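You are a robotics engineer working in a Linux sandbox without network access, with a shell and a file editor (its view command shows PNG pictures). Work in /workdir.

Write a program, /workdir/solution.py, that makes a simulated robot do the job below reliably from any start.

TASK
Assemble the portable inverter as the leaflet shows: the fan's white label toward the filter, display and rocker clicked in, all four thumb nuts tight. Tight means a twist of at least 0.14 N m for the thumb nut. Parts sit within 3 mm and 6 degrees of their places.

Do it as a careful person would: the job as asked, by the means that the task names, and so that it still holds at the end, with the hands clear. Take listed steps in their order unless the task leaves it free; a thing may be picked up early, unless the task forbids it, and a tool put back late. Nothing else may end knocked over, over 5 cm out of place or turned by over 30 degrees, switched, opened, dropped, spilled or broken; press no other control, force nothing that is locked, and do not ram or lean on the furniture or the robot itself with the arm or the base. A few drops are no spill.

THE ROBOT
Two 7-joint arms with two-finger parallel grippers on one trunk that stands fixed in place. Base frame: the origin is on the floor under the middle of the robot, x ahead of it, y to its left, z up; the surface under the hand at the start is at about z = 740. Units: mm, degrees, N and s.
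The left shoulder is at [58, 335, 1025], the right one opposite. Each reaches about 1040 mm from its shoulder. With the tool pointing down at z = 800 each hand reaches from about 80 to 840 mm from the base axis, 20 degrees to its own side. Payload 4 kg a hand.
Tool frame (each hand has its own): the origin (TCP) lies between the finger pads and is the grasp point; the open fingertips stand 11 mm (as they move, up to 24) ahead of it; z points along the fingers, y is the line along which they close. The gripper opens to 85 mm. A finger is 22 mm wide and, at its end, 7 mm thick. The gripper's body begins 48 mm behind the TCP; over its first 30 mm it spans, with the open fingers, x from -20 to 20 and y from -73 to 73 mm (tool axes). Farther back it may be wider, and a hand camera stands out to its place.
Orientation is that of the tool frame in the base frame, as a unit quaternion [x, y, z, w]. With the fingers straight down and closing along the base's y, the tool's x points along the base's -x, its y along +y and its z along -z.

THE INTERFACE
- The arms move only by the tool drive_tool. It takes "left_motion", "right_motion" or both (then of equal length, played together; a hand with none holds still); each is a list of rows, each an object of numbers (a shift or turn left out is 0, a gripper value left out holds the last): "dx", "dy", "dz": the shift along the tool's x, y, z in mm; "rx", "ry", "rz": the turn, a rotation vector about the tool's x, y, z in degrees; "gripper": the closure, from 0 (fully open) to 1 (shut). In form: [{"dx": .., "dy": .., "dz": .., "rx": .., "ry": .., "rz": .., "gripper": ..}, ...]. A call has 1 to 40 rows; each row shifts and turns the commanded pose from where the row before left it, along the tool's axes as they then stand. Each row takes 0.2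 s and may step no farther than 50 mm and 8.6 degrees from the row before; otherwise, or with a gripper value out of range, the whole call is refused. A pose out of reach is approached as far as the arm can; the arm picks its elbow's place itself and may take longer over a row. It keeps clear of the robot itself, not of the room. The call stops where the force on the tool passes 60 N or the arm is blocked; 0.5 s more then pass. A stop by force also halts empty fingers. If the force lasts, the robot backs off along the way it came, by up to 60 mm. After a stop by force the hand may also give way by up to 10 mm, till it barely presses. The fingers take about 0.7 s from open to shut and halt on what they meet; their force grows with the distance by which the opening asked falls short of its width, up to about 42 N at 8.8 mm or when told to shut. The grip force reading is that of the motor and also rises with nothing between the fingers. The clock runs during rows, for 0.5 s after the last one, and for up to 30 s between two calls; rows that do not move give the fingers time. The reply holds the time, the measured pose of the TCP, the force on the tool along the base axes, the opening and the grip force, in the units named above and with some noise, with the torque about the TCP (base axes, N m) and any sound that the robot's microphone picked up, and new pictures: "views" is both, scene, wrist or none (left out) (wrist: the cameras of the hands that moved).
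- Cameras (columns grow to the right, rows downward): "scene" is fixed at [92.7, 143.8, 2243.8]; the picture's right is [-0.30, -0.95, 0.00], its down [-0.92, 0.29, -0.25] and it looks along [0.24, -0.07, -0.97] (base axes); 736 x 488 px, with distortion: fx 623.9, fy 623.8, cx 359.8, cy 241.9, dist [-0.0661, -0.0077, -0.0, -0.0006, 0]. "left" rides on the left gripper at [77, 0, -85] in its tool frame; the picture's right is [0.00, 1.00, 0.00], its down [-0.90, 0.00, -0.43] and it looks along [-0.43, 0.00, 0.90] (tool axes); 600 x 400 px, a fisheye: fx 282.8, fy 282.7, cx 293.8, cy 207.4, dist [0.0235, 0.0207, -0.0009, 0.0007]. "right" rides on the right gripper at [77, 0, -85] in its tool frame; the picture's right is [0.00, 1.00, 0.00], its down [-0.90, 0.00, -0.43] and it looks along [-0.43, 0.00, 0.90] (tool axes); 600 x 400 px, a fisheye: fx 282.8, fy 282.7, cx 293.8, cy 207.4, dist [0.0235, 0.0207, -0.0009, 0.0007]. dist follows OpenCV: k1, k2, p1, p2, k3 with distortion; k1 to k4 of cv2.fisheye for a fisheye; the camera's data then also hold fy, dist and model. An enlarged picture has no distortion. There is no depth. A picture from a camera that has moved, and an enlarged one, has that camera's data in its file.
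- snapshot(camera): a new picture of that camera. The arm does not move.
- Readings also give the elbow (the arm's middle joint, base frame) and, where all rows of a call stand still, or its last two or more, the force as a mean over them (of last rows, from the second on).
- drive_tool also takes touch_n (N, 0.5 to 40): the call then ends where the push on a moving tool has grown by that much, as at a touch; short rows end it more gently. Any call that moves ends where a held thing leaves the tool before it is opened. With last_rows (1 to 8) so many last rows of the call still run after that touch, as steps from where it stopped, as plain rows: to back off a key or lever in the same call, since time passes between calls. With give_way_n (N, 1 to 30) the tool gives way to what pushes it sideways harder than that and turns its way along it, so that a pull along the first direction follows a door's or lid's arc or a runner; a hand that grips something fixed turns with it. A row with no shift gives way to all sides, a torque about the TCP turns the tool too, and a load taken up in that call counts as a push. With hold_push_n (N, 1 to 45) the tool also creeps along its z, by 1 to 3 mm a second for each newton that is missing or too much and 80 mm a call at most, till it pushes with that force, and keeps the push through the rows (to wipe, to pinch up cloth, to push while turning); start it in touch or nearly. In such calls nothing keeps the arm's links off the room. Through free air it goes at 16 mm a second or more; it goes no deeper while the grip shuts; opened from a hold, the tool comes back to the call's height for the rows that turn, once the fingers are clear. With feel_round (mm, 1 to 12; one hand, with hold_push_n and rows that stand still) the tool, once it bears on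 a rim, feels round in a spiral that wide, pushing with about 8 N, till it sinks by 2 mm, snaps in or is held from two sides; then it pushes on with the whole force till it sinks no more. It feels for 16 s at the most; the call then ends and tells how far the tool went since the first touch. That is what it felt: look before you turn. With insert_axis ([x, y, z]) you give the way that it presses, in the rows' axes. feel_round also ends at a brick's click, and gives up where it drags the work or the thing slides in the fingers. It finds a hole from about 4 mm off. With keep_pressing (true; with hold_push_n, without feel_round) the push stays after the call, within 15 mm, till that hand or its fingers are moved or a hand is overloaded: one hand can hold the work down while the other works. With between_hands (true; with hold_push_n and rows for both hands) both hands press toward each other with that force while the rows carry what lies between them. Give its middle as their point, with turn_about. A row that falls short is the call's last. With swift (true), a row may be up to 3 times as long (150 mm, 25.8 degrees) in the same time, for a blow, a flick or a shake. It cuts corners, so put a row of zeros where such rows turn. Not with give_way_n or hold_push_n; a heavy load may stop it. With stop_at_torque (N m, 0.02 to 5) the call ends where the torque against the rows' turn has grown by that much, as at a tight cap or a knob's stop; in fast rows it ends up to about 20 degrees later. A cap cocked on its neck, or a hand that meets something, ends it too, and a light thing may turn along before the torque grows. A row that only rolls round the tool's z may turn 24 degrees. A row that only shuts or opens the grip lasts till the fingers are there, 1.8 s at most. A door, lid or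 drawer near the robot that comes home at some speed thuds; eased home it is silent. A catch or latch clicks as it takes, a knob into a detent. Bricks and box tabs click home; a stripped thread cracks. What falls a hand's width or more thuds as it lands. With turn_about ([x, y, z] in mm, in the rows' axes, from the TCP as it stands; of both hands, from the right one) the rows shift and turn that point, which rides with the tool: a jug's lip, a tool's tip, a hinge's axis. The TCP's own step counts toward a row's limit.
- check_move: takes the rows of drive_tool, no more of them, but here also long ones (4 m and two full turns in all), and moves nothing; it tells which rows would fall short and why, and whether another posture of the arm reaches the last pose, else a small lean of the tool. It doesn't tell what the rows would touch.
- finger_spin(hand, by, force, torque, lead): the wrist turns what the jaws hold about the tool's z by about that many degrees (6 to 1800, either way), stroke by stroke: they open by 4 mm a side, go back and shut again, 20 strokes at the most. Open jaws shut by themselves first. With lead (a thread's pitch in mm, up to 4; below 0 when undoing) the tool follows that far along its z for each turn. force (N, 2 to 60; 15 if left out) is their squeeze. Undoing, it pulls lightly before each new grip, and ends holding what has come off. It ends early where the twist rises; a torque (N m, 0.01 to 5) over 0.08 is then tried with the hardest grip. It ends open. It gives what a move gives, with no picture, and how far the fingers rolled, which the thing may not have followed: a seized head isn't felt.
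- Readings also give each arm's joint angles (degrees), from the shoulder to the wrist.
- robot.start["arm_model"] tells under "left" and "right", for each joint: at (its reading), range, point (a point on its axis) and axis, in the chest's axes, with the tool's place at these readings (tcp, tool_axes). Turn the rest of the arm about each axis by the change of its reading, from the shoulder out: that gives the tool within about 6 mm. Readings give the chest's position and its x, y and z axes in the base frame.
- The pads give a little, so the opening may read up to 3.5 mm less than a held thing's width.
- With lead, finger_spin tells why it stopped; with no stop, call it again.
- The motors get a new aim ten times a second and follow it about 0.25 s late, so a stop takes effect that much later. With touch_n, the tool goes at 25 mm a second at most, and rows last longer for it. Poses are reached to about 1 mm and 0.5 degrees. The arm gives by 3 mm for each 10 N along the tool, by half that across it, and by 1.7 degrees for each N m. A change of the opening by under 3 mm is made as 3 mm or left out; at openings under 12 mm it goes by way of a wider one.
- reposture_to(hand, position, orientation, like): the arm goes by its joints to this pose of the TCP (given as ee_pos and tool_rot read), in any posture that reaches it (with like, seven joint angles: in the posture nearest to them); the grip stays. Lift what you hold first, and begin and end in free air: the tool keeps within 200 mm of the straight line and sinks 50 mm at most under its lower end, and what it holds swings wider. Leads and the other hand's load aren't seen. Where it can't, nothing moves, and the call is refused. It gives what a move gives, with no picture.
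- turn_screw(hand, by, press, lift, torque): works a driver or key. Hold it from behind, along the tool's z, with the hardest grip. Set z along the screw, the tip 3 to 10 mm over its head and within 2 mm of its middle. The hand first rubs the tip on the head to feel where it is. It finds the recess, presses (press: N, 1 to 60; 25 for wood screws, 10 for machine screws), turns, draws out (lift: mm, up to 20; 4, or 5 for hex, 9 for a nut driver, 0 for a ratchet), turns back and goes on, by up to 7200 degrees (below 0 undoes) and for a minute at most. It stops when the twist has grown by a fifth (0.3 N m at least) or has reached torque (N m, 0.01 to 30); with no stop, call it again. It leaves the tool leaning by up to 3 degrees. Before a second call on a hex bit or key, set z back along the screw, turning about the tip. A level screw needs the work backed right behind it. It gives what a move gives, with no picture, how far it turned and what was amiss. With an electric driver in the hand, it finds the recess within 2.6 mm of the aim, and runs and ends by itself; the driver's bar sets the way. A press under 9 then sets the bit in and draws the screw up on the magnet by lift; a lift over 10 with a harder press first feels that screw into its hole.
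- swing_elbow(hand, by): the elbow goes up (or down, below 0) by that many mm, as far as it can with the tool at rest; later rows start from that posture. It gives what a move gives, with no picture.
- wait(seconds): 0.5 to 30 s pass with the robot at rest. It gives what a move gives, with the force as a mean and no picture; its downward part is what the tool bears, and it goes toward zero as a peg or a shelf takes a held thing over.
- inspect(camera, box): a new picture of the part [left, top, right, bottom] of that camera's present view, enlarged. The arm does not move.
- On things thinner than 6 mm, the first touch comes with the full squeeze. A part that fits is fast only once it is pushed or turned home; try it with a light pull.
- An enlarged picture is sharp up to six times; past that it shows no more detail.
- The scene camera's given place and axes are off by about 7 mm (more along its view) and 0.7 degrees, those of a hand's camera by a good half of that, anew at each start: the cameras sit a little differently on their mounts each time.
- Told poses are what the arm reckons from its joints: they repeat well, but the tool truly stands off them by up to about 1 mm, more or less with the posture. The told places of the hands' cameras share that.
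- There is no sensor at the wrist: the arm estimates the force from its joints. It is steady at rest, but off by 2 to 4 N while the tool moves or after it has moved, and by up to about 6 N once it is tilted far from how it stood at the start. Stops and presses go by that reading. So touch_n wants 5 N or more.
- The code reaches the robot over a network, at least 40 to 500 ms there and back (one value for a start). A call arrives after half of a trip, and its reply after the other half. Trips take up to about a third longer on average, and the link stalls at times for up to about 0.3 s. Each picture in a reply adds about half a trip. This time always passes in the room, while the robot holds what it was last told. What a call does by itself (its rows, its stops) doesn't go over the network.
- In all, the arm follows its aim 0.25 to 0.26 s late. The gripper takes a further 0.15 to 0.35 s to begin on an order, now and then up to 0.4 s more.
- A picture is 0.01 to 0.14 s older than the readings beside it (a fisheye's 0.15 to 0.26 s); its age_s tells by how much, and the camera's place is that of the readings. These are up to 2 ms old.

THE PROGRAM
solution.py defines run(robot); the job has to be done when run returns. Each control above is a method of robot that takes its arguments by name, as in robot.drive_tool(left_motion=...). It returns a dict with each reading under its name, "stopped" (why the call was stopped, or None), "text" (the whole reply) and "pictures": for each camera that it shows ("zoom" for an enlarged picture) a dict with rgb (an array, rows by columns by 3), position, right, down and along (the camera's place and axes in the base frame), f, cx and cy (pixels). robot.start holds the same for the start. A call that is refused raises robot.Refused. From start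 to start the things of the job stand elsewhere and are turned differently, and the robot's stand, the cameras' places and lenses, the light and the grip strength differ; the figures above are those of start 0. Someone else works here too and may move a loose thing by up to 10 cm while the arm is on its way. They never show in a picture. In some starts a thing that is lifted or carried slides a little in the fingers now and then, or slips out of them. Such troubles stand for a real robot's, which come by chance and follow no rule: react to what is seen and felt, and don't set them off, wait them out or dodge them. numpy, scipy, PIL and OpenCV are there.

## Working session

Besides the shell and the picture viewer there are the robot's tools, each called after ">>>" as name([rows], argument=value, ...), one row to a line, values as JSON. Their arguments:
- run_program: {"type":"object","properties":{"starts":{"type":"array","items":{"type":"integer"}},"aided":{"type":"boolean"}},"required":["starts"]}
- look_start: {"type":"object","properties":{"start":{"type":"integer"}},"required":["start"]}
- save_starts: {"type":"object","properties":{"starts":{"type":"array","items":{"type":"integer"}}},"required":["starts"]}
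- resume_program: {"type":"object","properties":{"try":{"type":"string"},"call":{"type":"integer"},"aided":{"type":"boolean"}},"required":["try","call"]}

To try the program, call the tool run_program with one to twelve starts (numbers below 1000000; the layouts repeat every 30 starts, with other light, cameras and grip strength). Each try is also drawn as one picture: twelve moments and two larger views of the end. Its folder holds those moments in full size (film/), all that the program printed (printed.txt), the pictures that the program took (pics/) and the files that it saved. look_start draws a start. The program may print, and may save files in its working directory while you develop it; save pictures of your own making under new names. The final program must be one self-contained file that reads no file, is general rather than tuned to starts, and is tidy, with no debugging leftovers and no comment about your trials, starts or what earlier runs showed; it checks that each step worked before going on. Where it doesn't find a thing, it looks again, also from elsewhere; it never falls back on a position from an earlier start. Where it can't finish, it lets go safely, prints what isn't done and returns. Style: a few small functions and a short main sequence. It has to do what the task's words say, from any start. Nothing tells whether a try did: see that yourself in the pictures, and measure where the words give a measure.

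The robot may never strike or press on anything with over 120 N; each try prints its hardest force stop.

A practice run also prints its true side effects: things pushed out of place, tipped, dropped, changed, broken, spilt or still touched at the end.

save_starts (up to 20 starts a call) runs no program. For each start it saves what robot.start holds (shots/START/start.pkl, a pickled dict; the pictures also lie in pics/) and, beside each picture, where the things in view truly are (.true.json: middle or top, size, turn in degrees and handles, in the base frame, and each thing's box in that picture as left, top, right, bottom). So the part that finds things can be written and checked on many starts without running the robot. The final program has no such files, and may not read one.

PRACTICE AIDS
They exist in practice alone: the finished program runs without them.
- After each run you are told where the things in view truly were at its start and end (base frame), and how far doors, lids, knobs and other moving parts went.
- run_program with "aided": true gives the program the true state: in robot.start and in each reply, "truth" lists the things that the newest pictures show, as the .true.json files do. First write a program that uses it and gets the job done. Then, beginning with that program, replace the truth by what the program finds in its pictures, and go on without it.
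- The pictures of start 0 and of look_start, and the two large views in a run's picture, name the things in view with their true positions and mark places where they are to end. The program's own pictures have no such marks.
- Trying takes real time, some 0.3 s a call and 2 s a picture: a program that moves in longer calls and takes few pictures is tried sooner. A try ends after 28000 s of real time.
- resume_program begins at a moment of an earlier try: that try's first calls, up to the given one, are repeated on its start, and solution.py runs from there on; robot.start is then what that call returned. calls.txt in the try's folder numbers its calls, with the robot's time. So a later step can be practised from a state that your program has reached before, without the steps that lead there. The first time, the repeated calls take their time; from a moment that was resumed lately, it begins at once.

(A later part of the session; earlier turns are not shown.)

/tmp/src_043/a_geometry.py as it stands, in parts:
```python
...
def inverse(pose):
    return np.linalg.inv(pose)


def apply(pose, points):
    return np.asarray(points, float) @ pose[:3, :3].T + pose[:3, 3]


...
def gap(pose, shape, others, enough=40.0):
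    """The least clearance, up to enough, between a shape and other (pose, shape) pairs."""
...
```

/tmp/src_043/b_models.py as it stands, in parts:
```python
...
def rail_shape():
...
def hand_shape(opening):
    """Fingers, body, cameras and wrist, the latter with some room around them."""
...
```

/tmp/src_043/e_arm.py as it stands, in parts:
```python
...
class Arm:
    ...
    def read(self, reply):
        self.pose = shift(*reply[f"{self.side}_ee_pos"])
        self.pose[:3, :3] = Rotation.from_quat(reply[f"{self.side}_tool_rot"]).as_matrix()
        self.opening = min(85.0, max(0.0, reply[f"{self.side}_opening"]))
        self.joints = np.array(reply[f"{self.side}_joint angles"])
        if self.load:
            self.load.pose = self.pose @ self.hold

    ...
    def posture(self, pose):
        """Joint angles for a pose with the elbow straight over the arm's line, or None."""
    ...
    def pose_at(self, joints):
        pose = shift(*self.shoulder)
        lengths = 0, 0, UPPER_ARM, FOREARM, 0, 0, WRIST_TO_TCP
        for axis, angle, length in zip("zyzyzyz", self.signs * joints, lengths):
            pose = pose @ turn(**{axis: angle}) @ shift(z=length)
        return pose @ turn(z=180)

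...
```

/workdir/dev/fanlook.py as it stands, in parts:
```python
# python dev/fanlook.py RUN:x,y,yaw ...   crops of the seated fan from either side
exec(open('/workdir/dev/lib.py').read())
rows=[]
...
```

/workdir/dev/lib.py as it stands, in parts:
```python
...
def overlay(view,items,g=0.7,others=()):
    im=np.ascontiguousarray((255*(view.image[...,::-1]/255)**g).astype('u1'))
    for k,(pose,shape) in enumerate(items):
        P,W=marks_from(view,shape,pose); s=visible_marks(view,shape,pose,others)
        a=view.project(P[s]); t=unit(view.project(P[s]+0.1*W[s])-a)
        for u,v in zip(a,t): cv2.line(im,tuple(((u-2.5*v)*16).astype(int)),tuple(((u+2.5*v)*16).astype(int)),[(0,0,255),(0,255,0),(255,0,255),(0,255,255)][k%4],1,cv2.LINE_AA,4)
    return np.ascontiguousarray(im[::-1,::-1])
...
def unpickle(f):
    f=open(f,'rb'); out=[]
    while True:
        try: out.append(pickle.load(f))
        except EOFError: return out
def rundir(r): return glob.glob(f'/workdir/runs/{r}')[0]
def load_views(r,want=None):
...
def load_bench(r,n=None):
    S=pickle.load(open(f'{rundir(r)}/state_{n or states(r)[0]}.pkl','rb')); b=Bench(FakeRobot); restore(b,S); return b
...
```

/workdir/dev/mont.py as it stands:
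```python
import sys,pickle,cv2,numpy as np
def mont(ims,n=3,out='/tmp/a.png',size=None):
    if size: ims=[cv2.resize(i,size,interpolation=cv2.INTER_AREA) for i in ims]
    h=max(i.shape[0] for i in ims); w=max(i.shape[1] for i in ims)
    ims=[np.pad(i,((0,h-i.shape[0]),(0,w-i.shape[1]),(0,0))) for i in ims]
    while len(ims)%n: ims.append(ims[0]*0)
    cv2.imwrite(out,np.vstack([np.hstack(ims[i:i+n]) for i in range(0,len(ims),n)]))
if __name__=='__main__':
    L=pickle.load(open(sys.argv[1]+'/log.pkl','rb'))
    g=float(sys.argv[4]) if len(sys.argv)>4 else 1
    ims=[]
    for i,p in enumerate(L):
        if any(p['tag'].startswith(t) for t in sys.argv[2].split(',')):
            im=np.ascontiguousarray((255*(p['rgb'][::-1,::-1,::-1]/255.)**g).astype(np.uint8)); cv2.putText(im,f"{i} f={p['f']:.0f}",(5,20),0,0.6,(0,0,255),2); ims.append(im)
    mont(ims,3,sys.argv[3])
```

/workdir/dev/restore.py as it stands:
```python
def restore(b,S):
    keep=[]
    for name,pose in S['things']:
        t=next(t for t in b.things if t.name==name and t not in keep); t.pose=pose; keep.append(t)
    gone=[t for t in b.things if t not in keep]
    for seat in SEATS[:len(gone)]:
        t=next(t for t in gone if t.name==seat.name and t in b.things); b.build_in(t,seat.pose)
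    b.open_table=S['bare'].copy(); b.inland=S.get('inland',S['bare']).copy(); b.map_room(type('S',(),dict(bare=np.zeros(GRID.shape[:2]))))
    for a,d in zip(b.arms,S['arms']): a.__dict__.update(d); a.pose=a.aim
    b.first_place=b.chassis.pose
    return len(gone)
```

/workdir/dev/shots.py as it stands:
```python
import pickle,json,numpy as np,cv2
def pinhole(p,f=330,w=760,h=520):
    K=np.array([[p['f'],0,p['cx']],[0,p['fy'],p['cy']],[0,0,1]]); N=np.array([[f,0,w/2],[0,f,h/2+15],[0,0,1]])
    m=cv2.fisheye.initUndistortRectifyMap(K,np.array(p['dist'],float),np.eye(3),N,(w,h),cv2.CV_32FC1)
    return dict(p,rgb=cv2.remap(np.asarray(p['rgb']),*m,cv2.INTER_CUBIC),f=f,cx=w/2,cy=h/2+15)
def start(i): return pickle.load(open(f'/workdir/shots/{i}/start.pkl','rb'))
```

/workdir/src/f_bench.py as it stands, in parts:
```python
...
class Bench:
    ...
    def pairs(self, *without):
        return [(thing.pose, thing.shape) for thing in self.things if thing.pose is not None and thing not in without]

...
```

View /tmp/a.png

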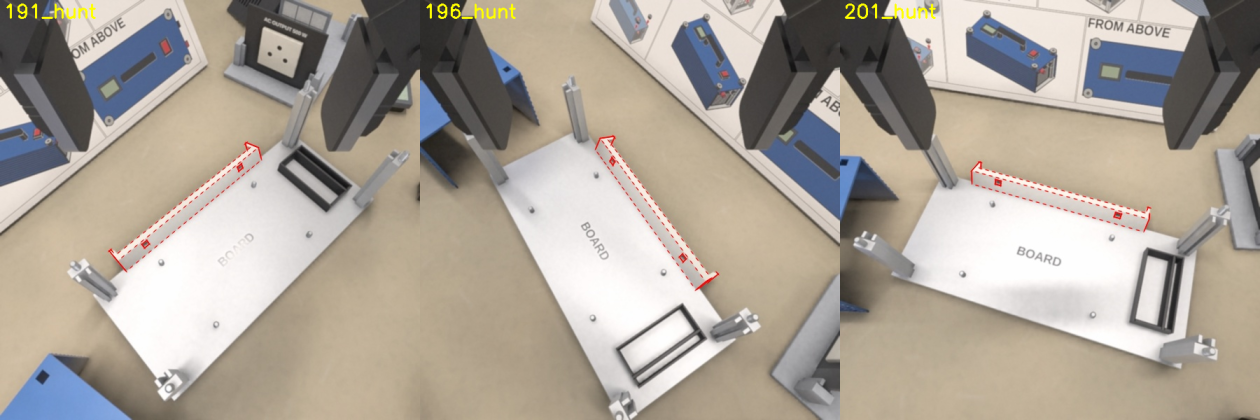

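```bash
cd /workdir && export OMP_NUM_THREADS=1 OPENBLAS_NUM_THREADS=1 && python - <<'E'
exec(open('dev/lib.py').read())
r='046_start393'; b=load_bench(r,455); V=load_views(r,lambda m:450<m['n']<491)
ims=[]
for n,v in V.items():
    im=overlay(v,[(b.chassis.pose,b.chassis.shape)]); cv2.putText(im,str(n),(5,40),0,1.4,(0,255,255),2); ims.append(im); print(n,v.image.shape)
mont(ims,4,size=(330,330))
E
```

```text
452 (600, 600, 3)
454 (600, 600, 3)
459 (600, 600, 3)
463 (600, 600, 3)
471 (600, 600, 3)
475 (600, 600, 3)
479 (600, 600, 3)
490 (600, 600, 3)
```

View /tmp/a.png

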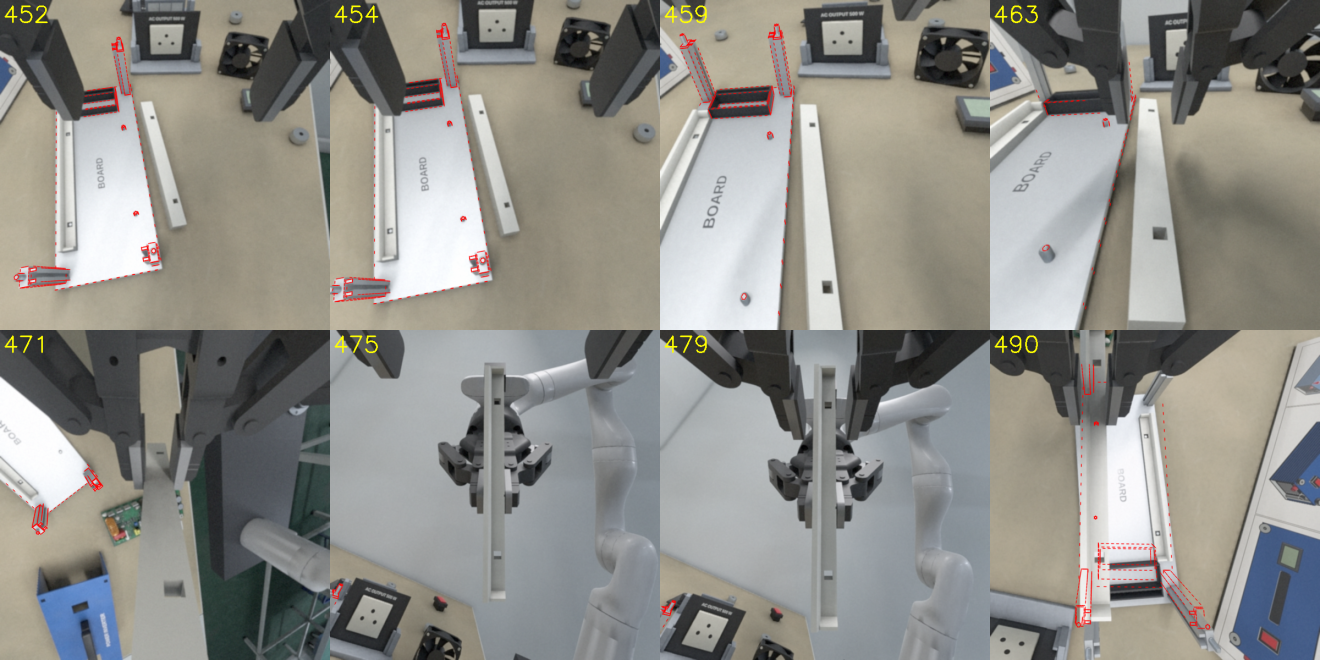

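```bash
cd /workdir && export OMP_NUM_THREADS=1 OPENBLAS_NUM_THREADS=1 && python - <<'E'
exec(open('dev/lib.py').read())
r='046_start393'; b=load_bench(r,455); M={m['n']:m for m in unpickle(rundir(r)+'/views.pkl')}
F=[f for f in unpickle(rundir(r)+'/fits.pkl') if f['views'][0][0]==479][0]; rail=F['found']
R,L=b.arms
T=M[479]['tool'].copy(); T[:3,3]=445.6,21.5,1035.4; hold=inverse(T)@rail; E=M[490]['tool']
j0,j1=L.posture(T),L.posture(E); print(j0,j1)
S=rail_shape()
for j in np.linspace(j0,j1,16):
    p=L.pose_at(j); print(p[:3,3].round(), apply(p@hold,S.corners)[:,2].min().round(), apply(p,hand_shape(16).corners)[:,2].min().round(), round(gap(p@hold,S,b.pairs(),200)),round(gap(p,hand_shape(16),b.pairs(),200)))
T=M[471]['tool'].copy(); T[:3,3]=429.3,-97,1056
for j in np.linspace(R.posture(T),R.posture(R.parking),8):
    p=R.pose_at(j); print(p[:3,3].round(),round(gap(p,hand_shape(16),b.pairs(),200)))
E
grep -h "chassis is not where" runs/0[34]*/log.txt runs/04*/printed.txt | wc -l; grep -l "chassis is not where" runs/0[234]*/log.txt; grep -h "is not where" runs/0[34]*/log.txt | sort | uniq -c
```

```text
[  1.12  44.3    0.   103.84 -76.77  92.96 -54.47] [ 37.02  32.31   0.    91.15 -10.96  44.46  38.89]
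[ 446.   22. 1035.] 926.0 935.0 95 104
[ 427.   12. 1015.] 899.0 921.0 69 94
[411.   6. 995.] 875.0 910.0 52 83
[398.   2. 976.] 854.0 901.0 41 75
[388.   1. 957.] 834.0 892.0 35 75
[382.   2. 940.] 818.0 886.0 29 75
[379.   4. 924.] 807.0 884.0 19 75
[380.   6. 910.] 801.0 881.0 23 68
[384.   8. 899.] 799.0 869.0 32 60
[392.   9. 891.] 801.0 860.0 37 49
[403.   8. 885.] 807.0 855.0 42 42
[416.   5. 883.] 817.0 854.0 43 30
[431.  -1. 884.] 829.0 856.0 39 29
[446. -10. 888.] 844.0 860.0 33 37
[462. -21. 896.] 861.0 869.0 39 55
[478. -37. 908.] 879.0 882.0 48 82
[ 429.  -97. 1056.] 200
[ 430. -134. 1059.] 200
[ 429. -171. 1062.] 200
[ 425. -209. 1064.] 200
[ 418. -246. 1067.] 200
[ 408. -282. 1069.] 200
[ 395. -318. 1072.] 200
[ 379. -352. 1076.] 200
3
runs/035_start275/log.txt
runs/046_start393/log.txt
      3 Trouble: the board is not where it should be
      3 Trouble: the chassis is not where it should be
      2 Trouble: the cover is not where it should be
      3 Trouble: the display is not where it should be
      2 Trouble: the fan is not where it should be
      3 Trouble: the filter is not where it should be
      1 Trouble: the louvre is not where it should be
     16 Trouble: the nut is not where it should be
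      2 Trouble: the outlet is not where it should be
     26 Trouble: the rail is not where it should be
      5 Trouble: the rocker is not where it should be
```

```bash
cd /workdir && ls src dev && wc -l src/* && cat build.sh
```

```text
dev:
ba.py
base.py
dims_chassis.txt
dims_parts.txt
drop.py
dsum.sh
e1.py
ed.py
fanlook.py
fast.py
hook.py
kin.py
lg.sh
lib.py
lowfits.py
lows.py
m_chassis.py
m_finger.py
m_parts.py
meas.py
mem.py
mkres.sh
mont.py
mount3.pkl
ov.py
pick.py
plan.sh
reach.py
res_slip.py
restore.py
resume.py
shots.py
slides.py
slip.py
states
sum.py
t_fallen.py
t_found.py
t_lean.py
t_odd.py
t_parts.py
t_plan.py
t_survey.py
t_survey2.py
t_takes.py
t_twin.py
toss.py

src:
a_geometry.py
b_models.py
c_edges.py
d_find.py
e_arm.py
f_bench.py
g_plan.py
h_steps.py
i_job.py
   191 src/a_geometry.py
   265 src/b_models.py
   237 src/c_edges.py
   254 src/d_find.py
   164 src/e_arm.py
   386 src/f_bench.py
   212 src/g_plan.py
   255 src/h_steps.py
   269 src/i_job.py
  2233 total
#!/bin/sh
# ./build.sh dev|final
cd /workdir
if [ "$1" = final ]; then cat src/*.py | grep -v '#DEV' > solution.py; else cat src/*.py dev/hook.py $2 > solution.py; fi
python -m py_compile solution.py && wc -l solution.py
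```

```bash
cd /workdir && cat src/b_models.py
```

```text
# ---------------------------------------------------------------- the parts and the hand

STUD_X, STUD_Y = 119.38, 49.66
FLOOR_Z = 5.7  # top of the chassis' base plate
HALF_TURN = [np.eye(4), turn(z=180)]
QUARTER_TURNS = [shift(z=30) @ turn(x=angle) @ shift(z=-30) for angle in (0, 90, 180, 270)]  # of the fan and the filter


@dataclass
class Pinch:
    """Pads close along an axis on a point, and their tips pass that point by the depth."""
    point: tuple
    axis: int
    width: float
    depth: float
    cost: float = 0.0


def stud_shape():
    """What shows of a stud above the cover."""
    shape = Shape(0.3)
    shape.rod((0, 0, 1), (0, 0, 6), 2.47)
    shape.ring((0, 0, 8), 1.4)
    return shape


def chassis_shape():
    shape = Shape(3)
    shape.box(span(131), span(55.76), (2.44, FLOOR_Z), "pale")
    shape.solid(span(128), span(53), (0, 2.44))
    for a, b in itertools.product(SIDES, SIDES):
        post = a * 112.34, a * 126.44
        shape.box(post, (b * 45.16, b * 53.17), (FLOOR_Z, 80))
        shape.solid(post, (b * 46, b * 52.46), (80, 82))
        shape.frame(post, (b * 46, b * 52.46), 82)
        for outer, inner, top in ((114.33, 117.85, 116.45), (124.43, 120.93, 122.32)):
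            shape.solid((a * outer, a * inner), (b * 40.62, b * 45.16), (FLOOR_Z, 82))
            shape.frame((a * outer, a * top), (b * 40.62, b * 45.16), 82)
            shape.frame(a * outer, b * 40.62, (FLOOR_Z, 76))
        shape.rod((a * STUD_X, b * STUD_Y, 82), (a * STUD_X, b * STUD_Y, 91), 2.47)
        shape.ring((a * STUD_X, b * STUD_Y, 92), 1.4)
        shape.pinches.append(Pinch((a * STUD_X, b * 49, 74), 0, 14.1, 10))
        peg = a * 60.19 - 8.03, b * 36.62
        shape.rod((*peg, FLOOR_Z), (*peg, 10.6), 2.47)
        shape.ring((*peg, 12.63), 1.21)
    shape.frame((83.51, 117.15), span(32.85), (FLOOR_Z, 19.7))
    shape.frame((85.82, 106.84), span(30.61), FLOOR_Z)
    shape.frame((85.05, 107.49), span(31.3), 19.7)
    for xs in ((83.51, 85.4), (107.2, 109.6), (115.3, 117.15)):
        shape.solid(xs, span(32.85), (FLOOR_Z, 19.7), "dark")
    for b in SIDES:
        shape.solid((83.51, 117.15), (b * 31, b * 32.85), (FLOOR_Z, 19.7), "dark")
    return shape


def rail_shape():
    shape = Shape(1.5, "pale")
    shape.box(span(88.2), span(8.1), (0, 7.78))
    shape.solid(span(88.2), (2.56, 8.1), (0, 13))
    shape.solid(span(88.2), (4.49, 8.1), (0, 17.75))
    shape.frame(span(88.2), (4.49, 8.1), 17.75)
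    shape.frame(span(84.6), 2.56, 7.78)
    for a in SIDES:
        for z in (0, 7.78):
            shape.frame(span(2.83, a * 60.17), span(2.83, -2.53), z)
        shape.solid((a * 84.6, a * 88.2), span(8.1), (0, 13))
        shape.solid((a * 86.41, a * 88.2), span(8.1), (0, 17.75))
        shape.frame((a * 86.41, a * 88.2), (-8.1, 2.56), 17.75)
        shape.frame(a * 88.2, span(8.1), (7.78, 17.75))
    shape.pinches = [Pinch((x, 0, 6), 1, 16.2, 4, abs(x) / 8) for x in (0, 25, -25, 50, -50)]
    shape.pinches += [Pinch((x, 3, 8.9), 2, 17.75, 4, abs(x) / 8) for x in (0, 50, -50)]
    shape.rests += [turn(x=-90), turn(x=90), turn(x=180)]
    return shape


def fan_shape():
    shape = Shape(2.5, "dark")
    corner = [(30, 20.1), (28.1, 27.6), (27.6, 28.1), (20.1, 30)]
    for x in (10, 6.46, -6.46, -10):
        shape.outline([apply(way, (x, y, 30 + z)) for way in QUARTER_TURNS for y, z in corner])
    for a, (y, z) in itertools.product(SIDES, corner[::3] + corner[1:2]):
        shape.solid((a * 6.46, a * 10), span(y), span(z, 30))
    shape.solid(span(9), span(27), span(27, 30))
    shape.solid((9, 10.4), span(7), span(7, 30), "label")
    shape.solid((-9, -10.1), span(7), span(7, 30), "black")
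    shape.ring((10.5, 0, 30), 10.6, 0)
    for a, b in itertools.product(SIDES, SIDES):
        shape.ring((-10, 25 * a, 30 + 25 * b), 1.74, 0)
    shape.pinches = [Pinch((0, 0, 52), 0, 20, 8), Pinch((-1, 0, 42), 1, 60, 8, 2)]
    shape.rests += [turn(y=90), turn(y=-90)]
    shape.symmetries, shape.twins = QUARTER_TURNS, [turn(z=180)]
    return shape


def filter_shape():
    shape = Shape(2, "mesh")
    shape.box(span(1.9), span(30), (0, 60))
    for a in SIDES:
        shape.frame(a * 1.9, span(26), span(26, 30))
        for bar in (-9, 9):
            shape.frame(a * 1.9, span(0.9, bar), span(26, 30))
            shape.frame(a * 1.9, span(26), span(0.9, 30 + bar))
    shape.pinches = [Pinch((0, 0, 56), 0, 3.8, 3), Pinch((0, 0, 25), 1, 60, 1, 10), Pinch((0, 0, 12), 1, 60, 1, 14)]
    shape.symmetries = [way @ other for way in HALF_TURN for other in QUARTER_TURNS]
    shape.rests = [turn(y=90)]
    return shape


def board_shape():
    shape = Shape(2)
    shape.box(span(84), span(41), (2.53, 4.13), "green")
    shape.solid(span(78), span(30), (0, 2.53))
    shape.box((0.58, 44.48), (-4.07, 10.05), (12, 47.8), "yellow")
    shape.solid((6, 39), (-11, 17), (4, 38))
    shape.box((-10.93, 55.04), (-41.04, -19.26), (28.1, 48), "pale")
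    shape.solid((-10.93, 55.04), (-24, -19.26), (4, 28.1))
    shape.box((-78.74, -54.29), (-14.35, -4.68), (5, 25.2), "red")
    shape.solid((-80, -60), (-3, 31), (4, 39))
    for x, y, top, radius in ((-4, 31.06, 39.1, 6.8), (65.7, 17.5, 30, 5.9), (67.2, 0, 30, 5.9)):
        shape.ring((x, y, top), radius)
        shape.rod((x, y, 5), (x, y, top), radius + 1)
    shape.pinches = [Pinch((14, -15.5, 44), 1, 51.1, 4.5)]
    return shape


def plate_shape():
    shape = Shape(1.5, "dark")
    shape.box(span(1.25), span(44.6), (0, 75.8))
    shape.rocks = True
    for y in (0, 22, -22):
        shape.pinches += [Pinch((0, y, 69), 0, 2.5, 7, abs(y) / 4), Pinch((0, y, 37.9), 2, 75.8, 4, 1 + abs(y) / 20)]
    shape.pinches += [Pinch((0, b * 38, 34), 0, 2.5, 6, 1) for b in SIDES] + [Pinch((0, 0, 6), 0, 2.5, 6, 1)]
    return shape


def outlet_shape():
    shape = plate_shape()
    shape.box((-4.9, -1.25), span(22.9), (14, 58.4), "label")
    shape.box((1.25, 10.6), span(18.44), (19.2, 55.3))
    for y, z in ((0, 44.7), (9.55, 32.6), (-9.55, 32.6)):
        shape.ring((-4.9, y, z), 2.6, 0)
    shape.rests = [turn(y=90), turn(y=-90)]
    return shape


def louvre_shape():
    shape = plate_shape()
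    for b, colour in ((1, "dark"), (-1, "red")):
        shape.rod((1.25, b * 22.08, 62.3), (19.3, b * 22.08, 62.3), 7.08, colour)
        shape.ring((19.36, b * 22.08, 62.3), 5.6, 0)
    shape.spacing = 12
    for a, slit in itertools.product(SIDES, range(8)):
        shape.frame(a * 1.25, span(28), span(1.24, 8.39 + 5.42 * slit))
    shape.pinches += [Pinch((12.5, 0, 62.3), 1, 58.3, 7)] + [Pinch((0, b * 37, 67), 0, 2.5, 7, 8) for b in SIDES]
    shape.pinches += [Pinch((12.5, b * 22.08, 62.3), axis, 14.1, 7, 3) for b in SIDES for axis in (1, 2)]
    shape.rests = [turn(y=-90), turn(y=74)]
    return shape


def cover_shape():
    shape = Shape(1.5, "blue")
    for xs, ys in (((-131.3, -100.58), span(14)), ((-59.93, 70.41), span(14)), ((90, 131.3), span(14)),
                   (span(131.3), (13.31, 55.9)), (span(131.3), (-13.31, -55.9))):
        shape.solid(xs, ys, (75.44, 77.44))
    shape.frame(span(131.3), span(55.9), 77.44)
    shape.frame((-100.58, -59.93), span(13.31), 77.44)
    shape.frame((70.41, 90), span(13.31), 77.44)
    for b in SIDES:
        shape.box(span(131.3), (b * 53.93, b * 55.9), (0, 77.4))
        shape.box((b * 36.9, b * 47.5), span(6.8), (77.44, 98), "dark")
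        for a in SIDES:
            shape.frame(span(3.13, a * 119.33), span(3.13, b * 49.63), 77.44)
    shape.box(span(47.7), span(7.8), (98, 108), "dark")
    shape.pinches = [Pinch((0, 0, 103), 1, 15.6, 11)]
    return shape


def module_shape(bezel, body, face, top, bezel_colour, colour):
    """The display or the rocker: a body under a bezel, with a coloured face."""
    shape = Shape(0.7, bezel_colour)
    shape.box(span(bezel), span(15.9), (11.2, 18.95))
    shape.box(span(body), span(13), (2, 11.2), "shade")
    shape.solid(span(body - 1), span(12), (0, 2))
    shape.solid(span(face[0]), span(face[1]), (18, top), colour)
    shape.frame(span(face[0]), span(face[1]), (19.1, top) if top > 20 else top)
    shape.pinches = [Pinch((0, 0, 15), 1, 31.8, 2.3), Pinch((0, 0, 15), 0, 2 * bezel, 2.3),
                     Pinch((0, 0, top / 2), 2, top, 5, 10)]
    shape.symmetries = HALF_TURN
    shape.rests += [turn(x=180), turn(x=90), turn(y=90)]
    shape.rocks = True
    return shape


def nut_shape():
    shape = Shape(0.4, "pale")
    for x, y in ((10.3, 4), (7.8, 7.8), (4, 10.3)):
        shape.solid(span(x), span(y), (3, 12.9))
    shape.solid(span(5), span(5), (0, 3))
    shape.solid(span(1.3), span(1.3), (0, 13), "shade")
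    for z, radius in ((13, 10.25), (13, 2.82), (0, 6.05), (0, 3.48)):
        shape.ring((0, 0, z), radius)
    shape.line((0, 0, 4), (0, 0, 11), 11.06)
    shape.line((0, 0, 4), (0, 0, 11), -11.06)
    shape.pinches = [Pinch((0, 0, 7), 1, 22, 4), Pinch((0, 0, 6.5), 2, 13, 5, 10)]
    shape.symmetries = [turn(z=yaw) for yaw in range(0, 360, 30)]
    shape.rests += [turn(x=90), turn(x=180)]
    shape.twins, shape.round = [shift(z=13) @ turn(x=180)], True
    return shape


def stand_shape():
    shape = Shape(4)
    shape.box(span(80.1), span(55.9), (0, 7), "grey")
    for a, b in itertools.product(SIDES, SIDES):
        shape.box(span(7, a * 55.1), (b * 46, b * 53.1), (7, 37))
        for c in SIDES:
            shape.solid((a * 55.1 + c * 1.6, a * 55.1 + c * 5), (b * 40.56, b * 46), (7, 37))
    shape.box(span(5.38), span(33.8), (7, 20.9))
    return shape


def tip_z(opening):
    """How far the fingertips stand ahead of the TCP."""
    return math.sqrt(57.5 ** 2 - (opening / 2 - 5.6) ** 2) - 33.2


@functools.cache
def finger_shape(opening):
    shape, inner, tip = Shape(0.5), opening / 2, tip_z(opening)
    for b in SIDES:
        shape.solid(span(11), (b * inner, b * (inner + 7.2)), (tip - 37.5, tip))
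        shape.solid(span(7.5), (b * inner, b * (inner + 14)), (tip - 38, tip - 6))
        shape.solid(span(20), (b * inner, b * (inner + 33)), (tip - 58, tip - 37))
    shape.solid(span(20), span(max(50, inner + 31)), (-95, tip - 58))
    shape.solid(span(20), span(69), (-100, -52))
    return shape


@functools.cache
def hand_shape(opening):
    """Fingers, body, cameras and wrist, the latter with some room around them."""
    shape = copy.copy(finger_shape(opening))
    shape.solid(span(41), span(41), (-150, -58))
    shape.solid((-57, 70), span(20), (-120, -74))
    shape.solid((60, 106), span(21), (-116, -70))
    shape.solid((-48, 87), span(52), (-200, -130))
    shape.solid(span(50), span(50), (-360, -150))
    return shape


def pad_shape():
    """The lines that a hand's camera sees on its own open fingers."""
    shape = Shape(1.5)
    for b in SIDES:
        shape.solid(span(11), (b * 42.75, b * 49.4), (-26.45, 5))
        shape.frame(-11, b * 42.75, (-18, 5))
        for y in (42.75, 44.35, 49.4):
            shape.frame(11, b * y, (-26.45, 5))
    shape.spacing = 0.3
    for b in SIDES:
        shape.frame(11, (b * 44.35, b * 49.4), -26.45)
        shape.frame(10, (b * 43.25, b * 48.9), 9.1)
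    return shape
```

```bash
cd /workdir && cat src/f_bench.py
```

```text
# ---------------------------------------------------------------- the bench

CRUISE_Z = TABLE_Z + 140  # hands and loads travel above this
SEEN, LIKELY, SURE, PLAIN = 0.3, 0.42, 0.5, 0.6  # levels of support
MIDDLE = (430, 0)  # where both arms reach well
LARGE = 90  # things over this radius may reach beyond the table that is in sight
SURVEY_OFFSETS = (0, 0), (30, -40), (-50, -25)
SURVEY_PLACES = {"right": [(400, -330), (520, -240), (400, -60)], "left": [(400, 430), (520, 260), (400, 110)]}
PLATE_SLOTS = [shift(55.1 * a, 0, 7) @ way for a in SIDES for way in HALF_TURN]
STAND_SLOTS = {"filter": [shift(z=7)], "outlet": PLATE_SLOTS, "louvre": PLATE_SLOTS}


@dataclass(eq=False)
class Thing:
    name: str
    shape: Shape
    pose: np.ndarray = None
    last: np.ndarray = None  # its pose before it was lost
    doubted: bool = False
    sought_at: tuple = ()  # places looked at since it was lost

    @property
    def centre(self):
        return apply(self.pose, self.shape.middle)

    def lose(self):
        self.pose, self.last, self.doubted, self.sought_at = None, self.pose, False, ()


class Bench:
    """The arms, and what is known of the things on the table and of the room round it."""

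    def __init__(self, robot):
        self.clicks = []  # heard lately
        self.arms = [Arm(robot, "right", -1, self.clicks), Arm(robot, "left", 1, self.clicks)]
        shapes = [("chassis", chassis_shape()), ("cover", cover_shape()), ("board", board_shape()),
                  ("stand", stand_shape()), ("filter", filter_shape()), ("outlet", outlet_shape()),
                  ("louvre", louvre_shape()), *[("rail", rail_shape())] * 2, ("fan", fan_shape()),
                  ("display", module_shape(22.85, 20, (18.07, 11.06), 19.2, "dull", "mint")),
                  ("rocker", module_shape(12.25, 9.3, (7.6, 11.95), 21.7, "shade", "red")),
                  *[("nut", nut_shape())] * 4]
        self.things = [Thing(name, shape) for name, shape in shapes]
        self.chassis, self.first_place = self.things[0], None
        self.table, self.room = Shape(), []
        self.table.solid((0, 1300), span(900), (0, TABLE_Z))
        self.open_table, self.inland = np.zeros((2, *GRID.shape[:2]), bool)
        self.wall_y = None
        self.missed = []  # poses of the tool at which a grip failed
        self.offsets = itertools.cycle(SURVEY_OFFSETS)

    def named(self, name):
        return [thing for thing in self.things if thing.name == name]

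    def missing(self):
        return [thing for thing in self.things if thing.pose is None]

    def other(self, arm):
        return self.arms[arm is self.arms[0]]

    def holder(self, thing):
        return next((arm for arm in self.arms if arm.load is thing), None)

    def pairs(self, *without):
        return [(thing.pose, thing.shape) for thing in self.things if thing.pose is not None and thing not in without]

    def gap_to_chassis(self, thing):
        chassis = self.chassis
        return math.inf if chassis.pose is None else gap(thing.pose, thing.shape, [(chassis.pose, chassis.shape)])

    def build_in(self, thing, place):
        """Makes a part one with the chassis; the cover's lines, colours and handle take over from what it hides."""
        self.things.remove(thing)
        inner, whole = self.chassis.shape, self.chassis.shape.joined(thing.shape, place)
        if thing.name == "cover":
            whole.marks = thing.shape.marks + np.pad(place[:3, 3], (0, 7))
            whole.colours = [""] * len(inner.colours) + thing.shape.colours
            whole.pinches = [replace(pinch, point=apply(place, pinch.point)) for pinch in thing.shape.pinches]
        self.chassis.shape = whole

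    # ---- moving about

    def drawn_in(self, arm, pose, inward=0.0):
        """The pose drawn toward the arm's home, as far as asked or needed to reach it."""
        homeward = np.subtract((430, 230 * arm.sign), pose[:2, 3])
        poses = (shift(*homeward * share) @ pose for share in np.arange(inward, 1.01, 0.03))
        return next((drawn for drawn in poses if arm.posture(drawn) is not None), pose)

    def raised(self, arm, pose, inward=0.0):
        """The pose lifted to cruising height."""
        lowest = min(apply(body, shape.corners)[:, 2].min() for body, shape in arm.bodies(pose))
        return self.drawn_in(arm, shift(z=max(0.0, CRUISE_Z - lowest)) @ pose, inward)

    def rise(self, arm, inward=0.0):
        pose = self.raised(arm, arm.aim, inward)
        if apart(pose, arm.aim)[0] > 3:
            arm.move_to(pose)

    def swing_gap(self, arm, start, end):
        """The least clearance on the way between two poses."""
        first, last = arm.posture(start), arm.posture(end)
        if last is None:
            return -math.inf
        obstacles = self.pairs(arm.load) + self.room + self.other(arm).bodies()
        return min(gap(*body, obstacles, 20) for joints in np.linspace(arm.joints if first is None else first, last, 16)
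                   for body in arm.bodies(arm.pose_at(joints)))

    def travel(self, arm, pose):
        """Takes the hand to cruising height over a pose, by the most direct way that is clear."""
        ways = []
        for inwards in sorted(itertools.product((0, 0.25, 0.6, 1), repeat=2), key=sum):
            start, end = self.raised(arm, arm.aim, inwards[0]), self.raised(arm, pose, inwards[1])
            ways.append((self.swing_gap(arm, start, end), inwards[0], end))
            if ways[-1][0] > 15:
                break
        clearance, inward, end = max(ways, key=lambda way: way[0])
        if clearance < 0:
            raise Trouble(f"the {arm.side} arm has no clear way")
        self.rise(arm)
        self.rise(arm, inward)
        if max(apart(end, arm.aim)) > 1:
            arm.swing_to(end)
        if apart(end, self.raised(arm, pose))[0] > 3:
            arm.move_to(self.raised(arm, pose))

    def park(self, arm):
        if apart(arm.aim, arm.parking)[0] > 3:
            self.travel(arm, arm.parking)
        if not arm.load:
            arm.open_to(85)

    def choose_parking(self, arm):
        """A place at the arm's own side, from where its camera watches the chassis."""
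        x, y, z = self.chassis.centre
        place = max(x - 230, 330), max(y + 390 * arm.sign, self.wall_y + 140), z + 330
        sight = self.chassis.centre - place
        arm.parking = arm.camera_at(place, heading(sight), arccos(-unit(sight)[2]))

    def overlook(self, arm, point, earlier):
        """Takes the hand to where its camera looks down on a point, from another side than the earlier views."""
        def effort(pose):
            joints, eye = arm.posture(pose), (pose @ arm.mount)[:3, 3]
            if joints is None or gap(pose, hand_shape(85), self.room + self.other(arm).bodies()) < 10:
                return math.inf
            blocked = any(hidden(point[None], eye, *pair, 5)[0] for pair in self.pairs())
            spreads = [arccos(unit((eye - point)[:2]) @ unit((view.eye - point)[:2])) for view in earlier]
            sameness = 100 - min([100, *spreads])
            return np.abs(joints - arm.joints).max() + 2 * arccos(-pose[2, 2]) + 250 * blocked + 4 * sameness

        poses = [arm.camera_at(point + (turn(z=yaw) @ turn(y=-slant))[:3, 2] * 300, yaw, slant)
                 for yaw in range(0, 360, 20) for slant in (25, 40)]
        self.travel(arm, min(poses, key=effort))

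    # ---- looking

    def sweep_poses(self, arm, offset):
        askew = math.copysign(26, arm.joints[6] * arm.sign)  # the wrist can't point the camera at the shoulder
        ahead = 0 if self.chassis.pose is None else np.clip(self.chassis.centre[0] - 570, 0, 90)
        places = np.add(SURVEY_PLACES[arm.side], (offset[0] + ahead, offset[1] * arm.sign))
        return [arm.camera_at((*place, 1190), heading(place - arm.shoulder[:2]) + askew, 20) for place in places]

    def sweep(self, arm, offset):
        """Wide views of the arm's half of the table."""
        views = []
        for pose in self.sweep_poses(arm, offset):
            self.travel(arm, pose)
            views.append(arm.inspect(WIDE_BOX))
            if arm.load:
                views[-1].block(*arm.bodies()[1])
        if arm.table_tint is None:
            arm.table_tint = table_tint(views)
        for view in views:
            view.table_tint = arm.table_tint
        return views

    def close_views(self, arm, point, sides, *radii):
        """For each radius, views of a point from so many sides."""
        series = [[] for _ in radii]
        for _ in range(sides):
            self.overlook(arm, point, series[0])
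            for views, radius in zip(series, radii):
                views.append(arm.view(point, radius))
        return series

    def calibrate(self, arm, views):
        """Finds the camera's true place on the hand, and corrects the views for it."""
        chassis = self.chassis
        guess = self.search(chassis, Survey(views), LIKELY).pose if chassis.pose is None else chassis.pose
        if guess is None:
            raise Trouble("the chassis is not in sight")
        close, = self.close_views(arm, apply(guess, chassis.shape.middle), 2, 160)
        chassis.pose = None
        pads = [arm.inspect(box, with_fingers=True) for box in PAD_BOXES]
        arm.mount_error, chassis.pose = mount_error(pads, arm.pose, close, chassis.shape, guess), guess
        for view in views:
            view.pose = view.pose @ arm.mount_error

    def spans(self, thing, pose, mm):
        """How far to look for a thing; one that stands or lies square stays so."""
        shape, size = thing.shape, np.ptp(thing.shape.corners, 0)
        if (pose[2, 2] if shape.rocks else np.abs(pose[2, :3]).max()) > 1 - 1e-9:
            return flat(mm, min(15, 40 * mm / shape.radius))
        return mm, mm, mm, *np.minimum(30, 130 * mm / np.sqrt(size @ size - size ** 2))

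    def check(self, thing, views, pose, mm):
        if thing.shape.round and self.chassis.pose is not None:  # so that some grips lie level, and along the chassis
            level = self.chassis.pose[:3, 0] if abs(pose[2, 2]) > 0.9 else np.cross(pose[:3, 2], (0, 0, 1))
            pose = pose @ turn(z=heading(level @ pose[:3, :3]))
        found = recognise(views, thing.shape, pose, self.spans(thing, pose, mm), self.pairs(thing))
        if thing is self.chassis and self.first_place is not None and apart(found.pose, self.first_place)[1] > 90:
            found.pose = found.pose @ turn(z=180)  # its ends look much alike under the cover
        lost, middle = thing.pose is None and thing.last is not None, apply(found.pose, [thing.shape.middle])
        strayed = lost and math.dist(found.pose[:2, 3], thing.last[:2, 3]) > 250
        offshore = thing.shape.radius < LARGE and at_cells(self.inland, middle)[0] < 0.5
        return Fit(found.pose, found.support * (0.75 if strayed else 1) * (0.7 if offshore else 1))

    def search(self, thing, survey, least, ways=None):
        """Looks for a thing in the stand, then lying on the table in so many of its ways."""
        taken, shape = footprint(self.pairs(thing)), thing.shape
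        self.map_table(survey)
        bays = 51 if thing.last is None else 9  # where things not yet found cut into the table's edge
        barred = ~ndimage.grey_closing(np.pad(self.inland, 30), bays)[30:-30, 30:-30] & (shape.radius < LARGE)
        stand, best = self.named("stand")[0], Fit(None, least)
        slots = [stand.pose @ slot for slot in STAND_SLOTS.get(thing.name, []) if stand.pose is not None]
        for guesses in [slots, *(survey.guesses(shape, rest, taken, barred) for rest in shape.rests[:ways])]:
            for guess in guesses:
                found = self.check(thing, survey.views, guess, 2 if guesses is slots else max(8, shape.radius / 5))
                if guesses is slots or gap(found.pose, shape, self.pairs(thing)) > -4:
                    best = max(best, found)
                if best.support > PLAIN:
                    break
            if best.support > SURE:
                break
        return best

    def map_table(self, survey):
        """Adds to the open table the cells seen bare or under things, and to the inland all that they enclose."""
        lying, bare = self.pairs(*(arm.load for arm in self.arms)), survey.bare > 0.5
        self.open_table |= ndimage.binary_opening(bare, iterations=3) | footprint(lying, 12)
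        shore = ndimage.binary_propagation(self.open_table, mask=bare)
        shore[np.argmax(shore.mean(1) > 0.3)] = shore.any(0)  # parts may lie over the front edge
        self.inland |= ndimage.binary_fill_holes(shore)

    def map_room(self, survey):
        """Takes all beyond the open table for the leaning leaflet, and its right edge for a wall."""
        self.map_table(survey)
        table, ys, wall, beyond = self.open_table, GRID[0, :, 1], Shape(), Shape()
        edge = np.where(table, GRID[..., 0], 0).max(0) * (table.sum(0) > 30)
        self.wall_y, leaning = ys[np.flatnonzero(edge)[0]], shift(z=TABLE_Z) @ turn(y=28)
        wall.solid((0, 1300), (-900, self.wall_y + 5), (0, 2000))
        for i in range(0, len(ys), 10):
            x, y, z = apply(inverse(leaning), (edge[i:i + 10].min() - 3, ys[i], TABLE_Z))
            beyond.solid((x, x + 1300), (y, y + 10 * CELL), (z, z + 310))
        self.room = [(np.eye(4), wall), (leaning, beyond)]

    def restfulness(self, pose, shape):
        """From 0 to 1, how well a shape at this pose would rest on the table or on other things."""
        corners = apply(pose, shape.corners)
        inland = at_cells(self.inland, corners) > 0.5
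        over_table, over_things = corners[inland, 2].min(initial=math.inf) - TABLE_Z, gap(pose, shape, self.pairs())
        sunk = max((-over_table - 1 - shape.radius / 50) / 10, (-over_things - 2) / 30)
        floating = (min(over_table, over_things) - 3) / 10
        return max(0.0, 1 - max(0.0, sunk, floating))

    def landings(self, thing):
        """Poses in which a lost thing would come down on others, straight below first, then to either side."""
        below = [*self.pairs(), (np.eye(4), self.table)]
        for aside in (0, 20, -20, 40, -40) if thing.last is not None else ():
            pose = shift(*aside * turn(z=heading(thing.last[:, 0]))[:2, 1]) @ thing.last
            while gap(shift(z=-3) @ pose, thing.shape, below) > -2.5 and pose[2, 3] > TABLE_Z:
                pose = shift(z=-2) @ pose
            yield pose

    def search_fallen(self, thing, views, guesses, around, reach):
        """Looks in close views round a place for a thing that lies anyhow, also on others."""
        def in_view(pose):
            return math.dist(apply(pose, shape.middle)[:2], around[:2]) < reach

        def check(pose, mm, doubt=0.06):
            found = self.check(thing, views, pose, mm)
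            return Fit(found.pose, found.support * self.restfulness(found.pose, shape) * in_view(found.pose) - doubt)

        shape, lying = thing.shape, self.search(thing, Survey(views), SEEN).pose
        landings = list(filter(in_view, self.landings(thing)))
        fits = [check(guess, 12, 0) for guess in (*guesses, *landings[:1], lying) if guess is not None]
        if max(fits, default=Fit(None, 0.0)).support < 0.7:
            oddities = Oddities(views, shape, self.pairs(), self.inland)
            askew = [check(guess, 12) for guess in landings]
            for _, spot in oddities.spots(1, around, reach):
                fits.append(check(shape.lying(shape.rests[0], *spot[:2]), 6, 0))
                askew += [check(guess, 6) for guess in oddities.poses(spot)]
            askew += [check(found.pose, 14) for found in sorted(askew)[-4:]]
            askew += [check(guess, 8) for found in sorted(askew)[-1:] for guess in shape.alike(found.pose)]
            fits += askew + [check(found.pose, 4) for found in sorted(askew)[-2:]]
        return max(fits, default=Fit(None, 0.0))

    def best_hint(self, thing, views, guess):
        """Where to look next for a missing thing: where it was, where it seems to be, or where something looks odd."""
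        oddities = Oddities(views, thing.shape, self.pairs(), self.inland)
        if thing.last is None:
            hints = [*oddities.spots(12, MIDDLE, 2000)]
        else:
            was = np.minimum(apply(thing.last, thing.shape.middle), (np.inf, np.inf, TABLE_Z + 40))
            hints = [(PLAIN, was), *oddities.spots(12, was, 300)]
        if guess.pose is not None:
            hints.append((guess.support, apply(guess.pose, thing.shape.middle)))
        worths = [worth * 0.25 ** sum(math.dist(spot, other) < 30 for other in thing.sought_at)
                  for worth, spot in hints]
        return hints[np.argmax(worths)][1] if hints else None

    def hunt(self, thing, views):
        """Looks from three sides wherever there is a hint of a missing thing; returns its pose or None."""
        best, radius = Fit(None, LIKELY), thing.shape.radius
        for _ in range(4):
            guess = self.search(thing, Survey(views), SEEN)
            spot = self.best_hint(thing, views, guess)
            if spot is None:
                break
            arm = self.arms[int(spot[1] > 0)]
            thing.sought_at += spot,
            with contextlib.suppress(Trouble):
                wide, sharp = self.close_views(arm, spot, 3, 190, 1.5 * radius + 40)
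                views += wide
                guesses = guess.pose, best.pose
                best = max(best, self.search_fallen(thing, sharp, guesses, spot, radius / 2 + 35))
            self.park(arm)
            if best.support > SURE:
                break
        return best.pose

    def identify(self, views):
        """Finds the plain cases first, then the rest with a closer look."""
        survey = Survey(views)
        self.map_table(survey)
        for thing in self.things:
            if thing.pose is None and thing.last is None:
                thing.pose = self.search(thing, survey, SURE, ways=1).pose
            elif thing.pose is not None and not self.holder(thing):
                found = self.check(thing, views, thing.pose, 12)
                if found.support > SURE and not thing.doubted:
                    thing.pose = found.pose
                else:
                    thing.lose()
        self.map_room(survey)
        for thing in self.missing():
            thing.pose = self.hunt(thing, views)
        self.map_room(survey)

    def survey(self):
        """Finds all things anew; for those that are missing it looks again from elsewhere."""
        views = []
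        for arm in self.arms:
            arm.parking = self.sweep_poses(arm, (0, 0))[0]
            self.park(arm)
        for offset in itertools.islice(self.offsets, 2):
            for arm in reversed(self.arms):
                swept = self.sweep(arm, offset)
                if not arm.mount_error[:3, 3].any():
                    self.calibrate(arm, swept)
                self.park(arm)
                views += swept
            self.identify(views)
            if not self.missing():
                break
        if self.chassis.pose is None:
            raise Trouble("the chassis is not in sight")
        if self.first_place is None:
            self.first_place = self.chassis.pose
        for arm in self.arms:
            self.choose_parking(arm)

    def refit(self, thing, views, *spans, pivot=None):
        """Measures a thing that should be about where it was, within the first spans that do."""
        shape, others, best = thing.shape, self.pairs(thing), Fit(None, LIKELY)
        twins = shape.twins if abs(thing.pose[2, 0]) < 0.7 else []  # a face that looks up may gleam like a label
        for some in spans:
            for guess in (thing.pose, *(thing.pose @ twin for twin in twins)):
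                found = fit(views, shape, guess, some, others, pivot)
                support = found.support * likeness(views, shape, found.pose, others) ** 0.5
                best = max(best, Fit(found.pose, support - 0.1 * (guess is not thing.pose)))
            if best.support > PLAIN:
                break
        if best.pose is None:
            raise Trouble(f"the {thing.name} is not where it should be")
        thing.pose = best.pose
```

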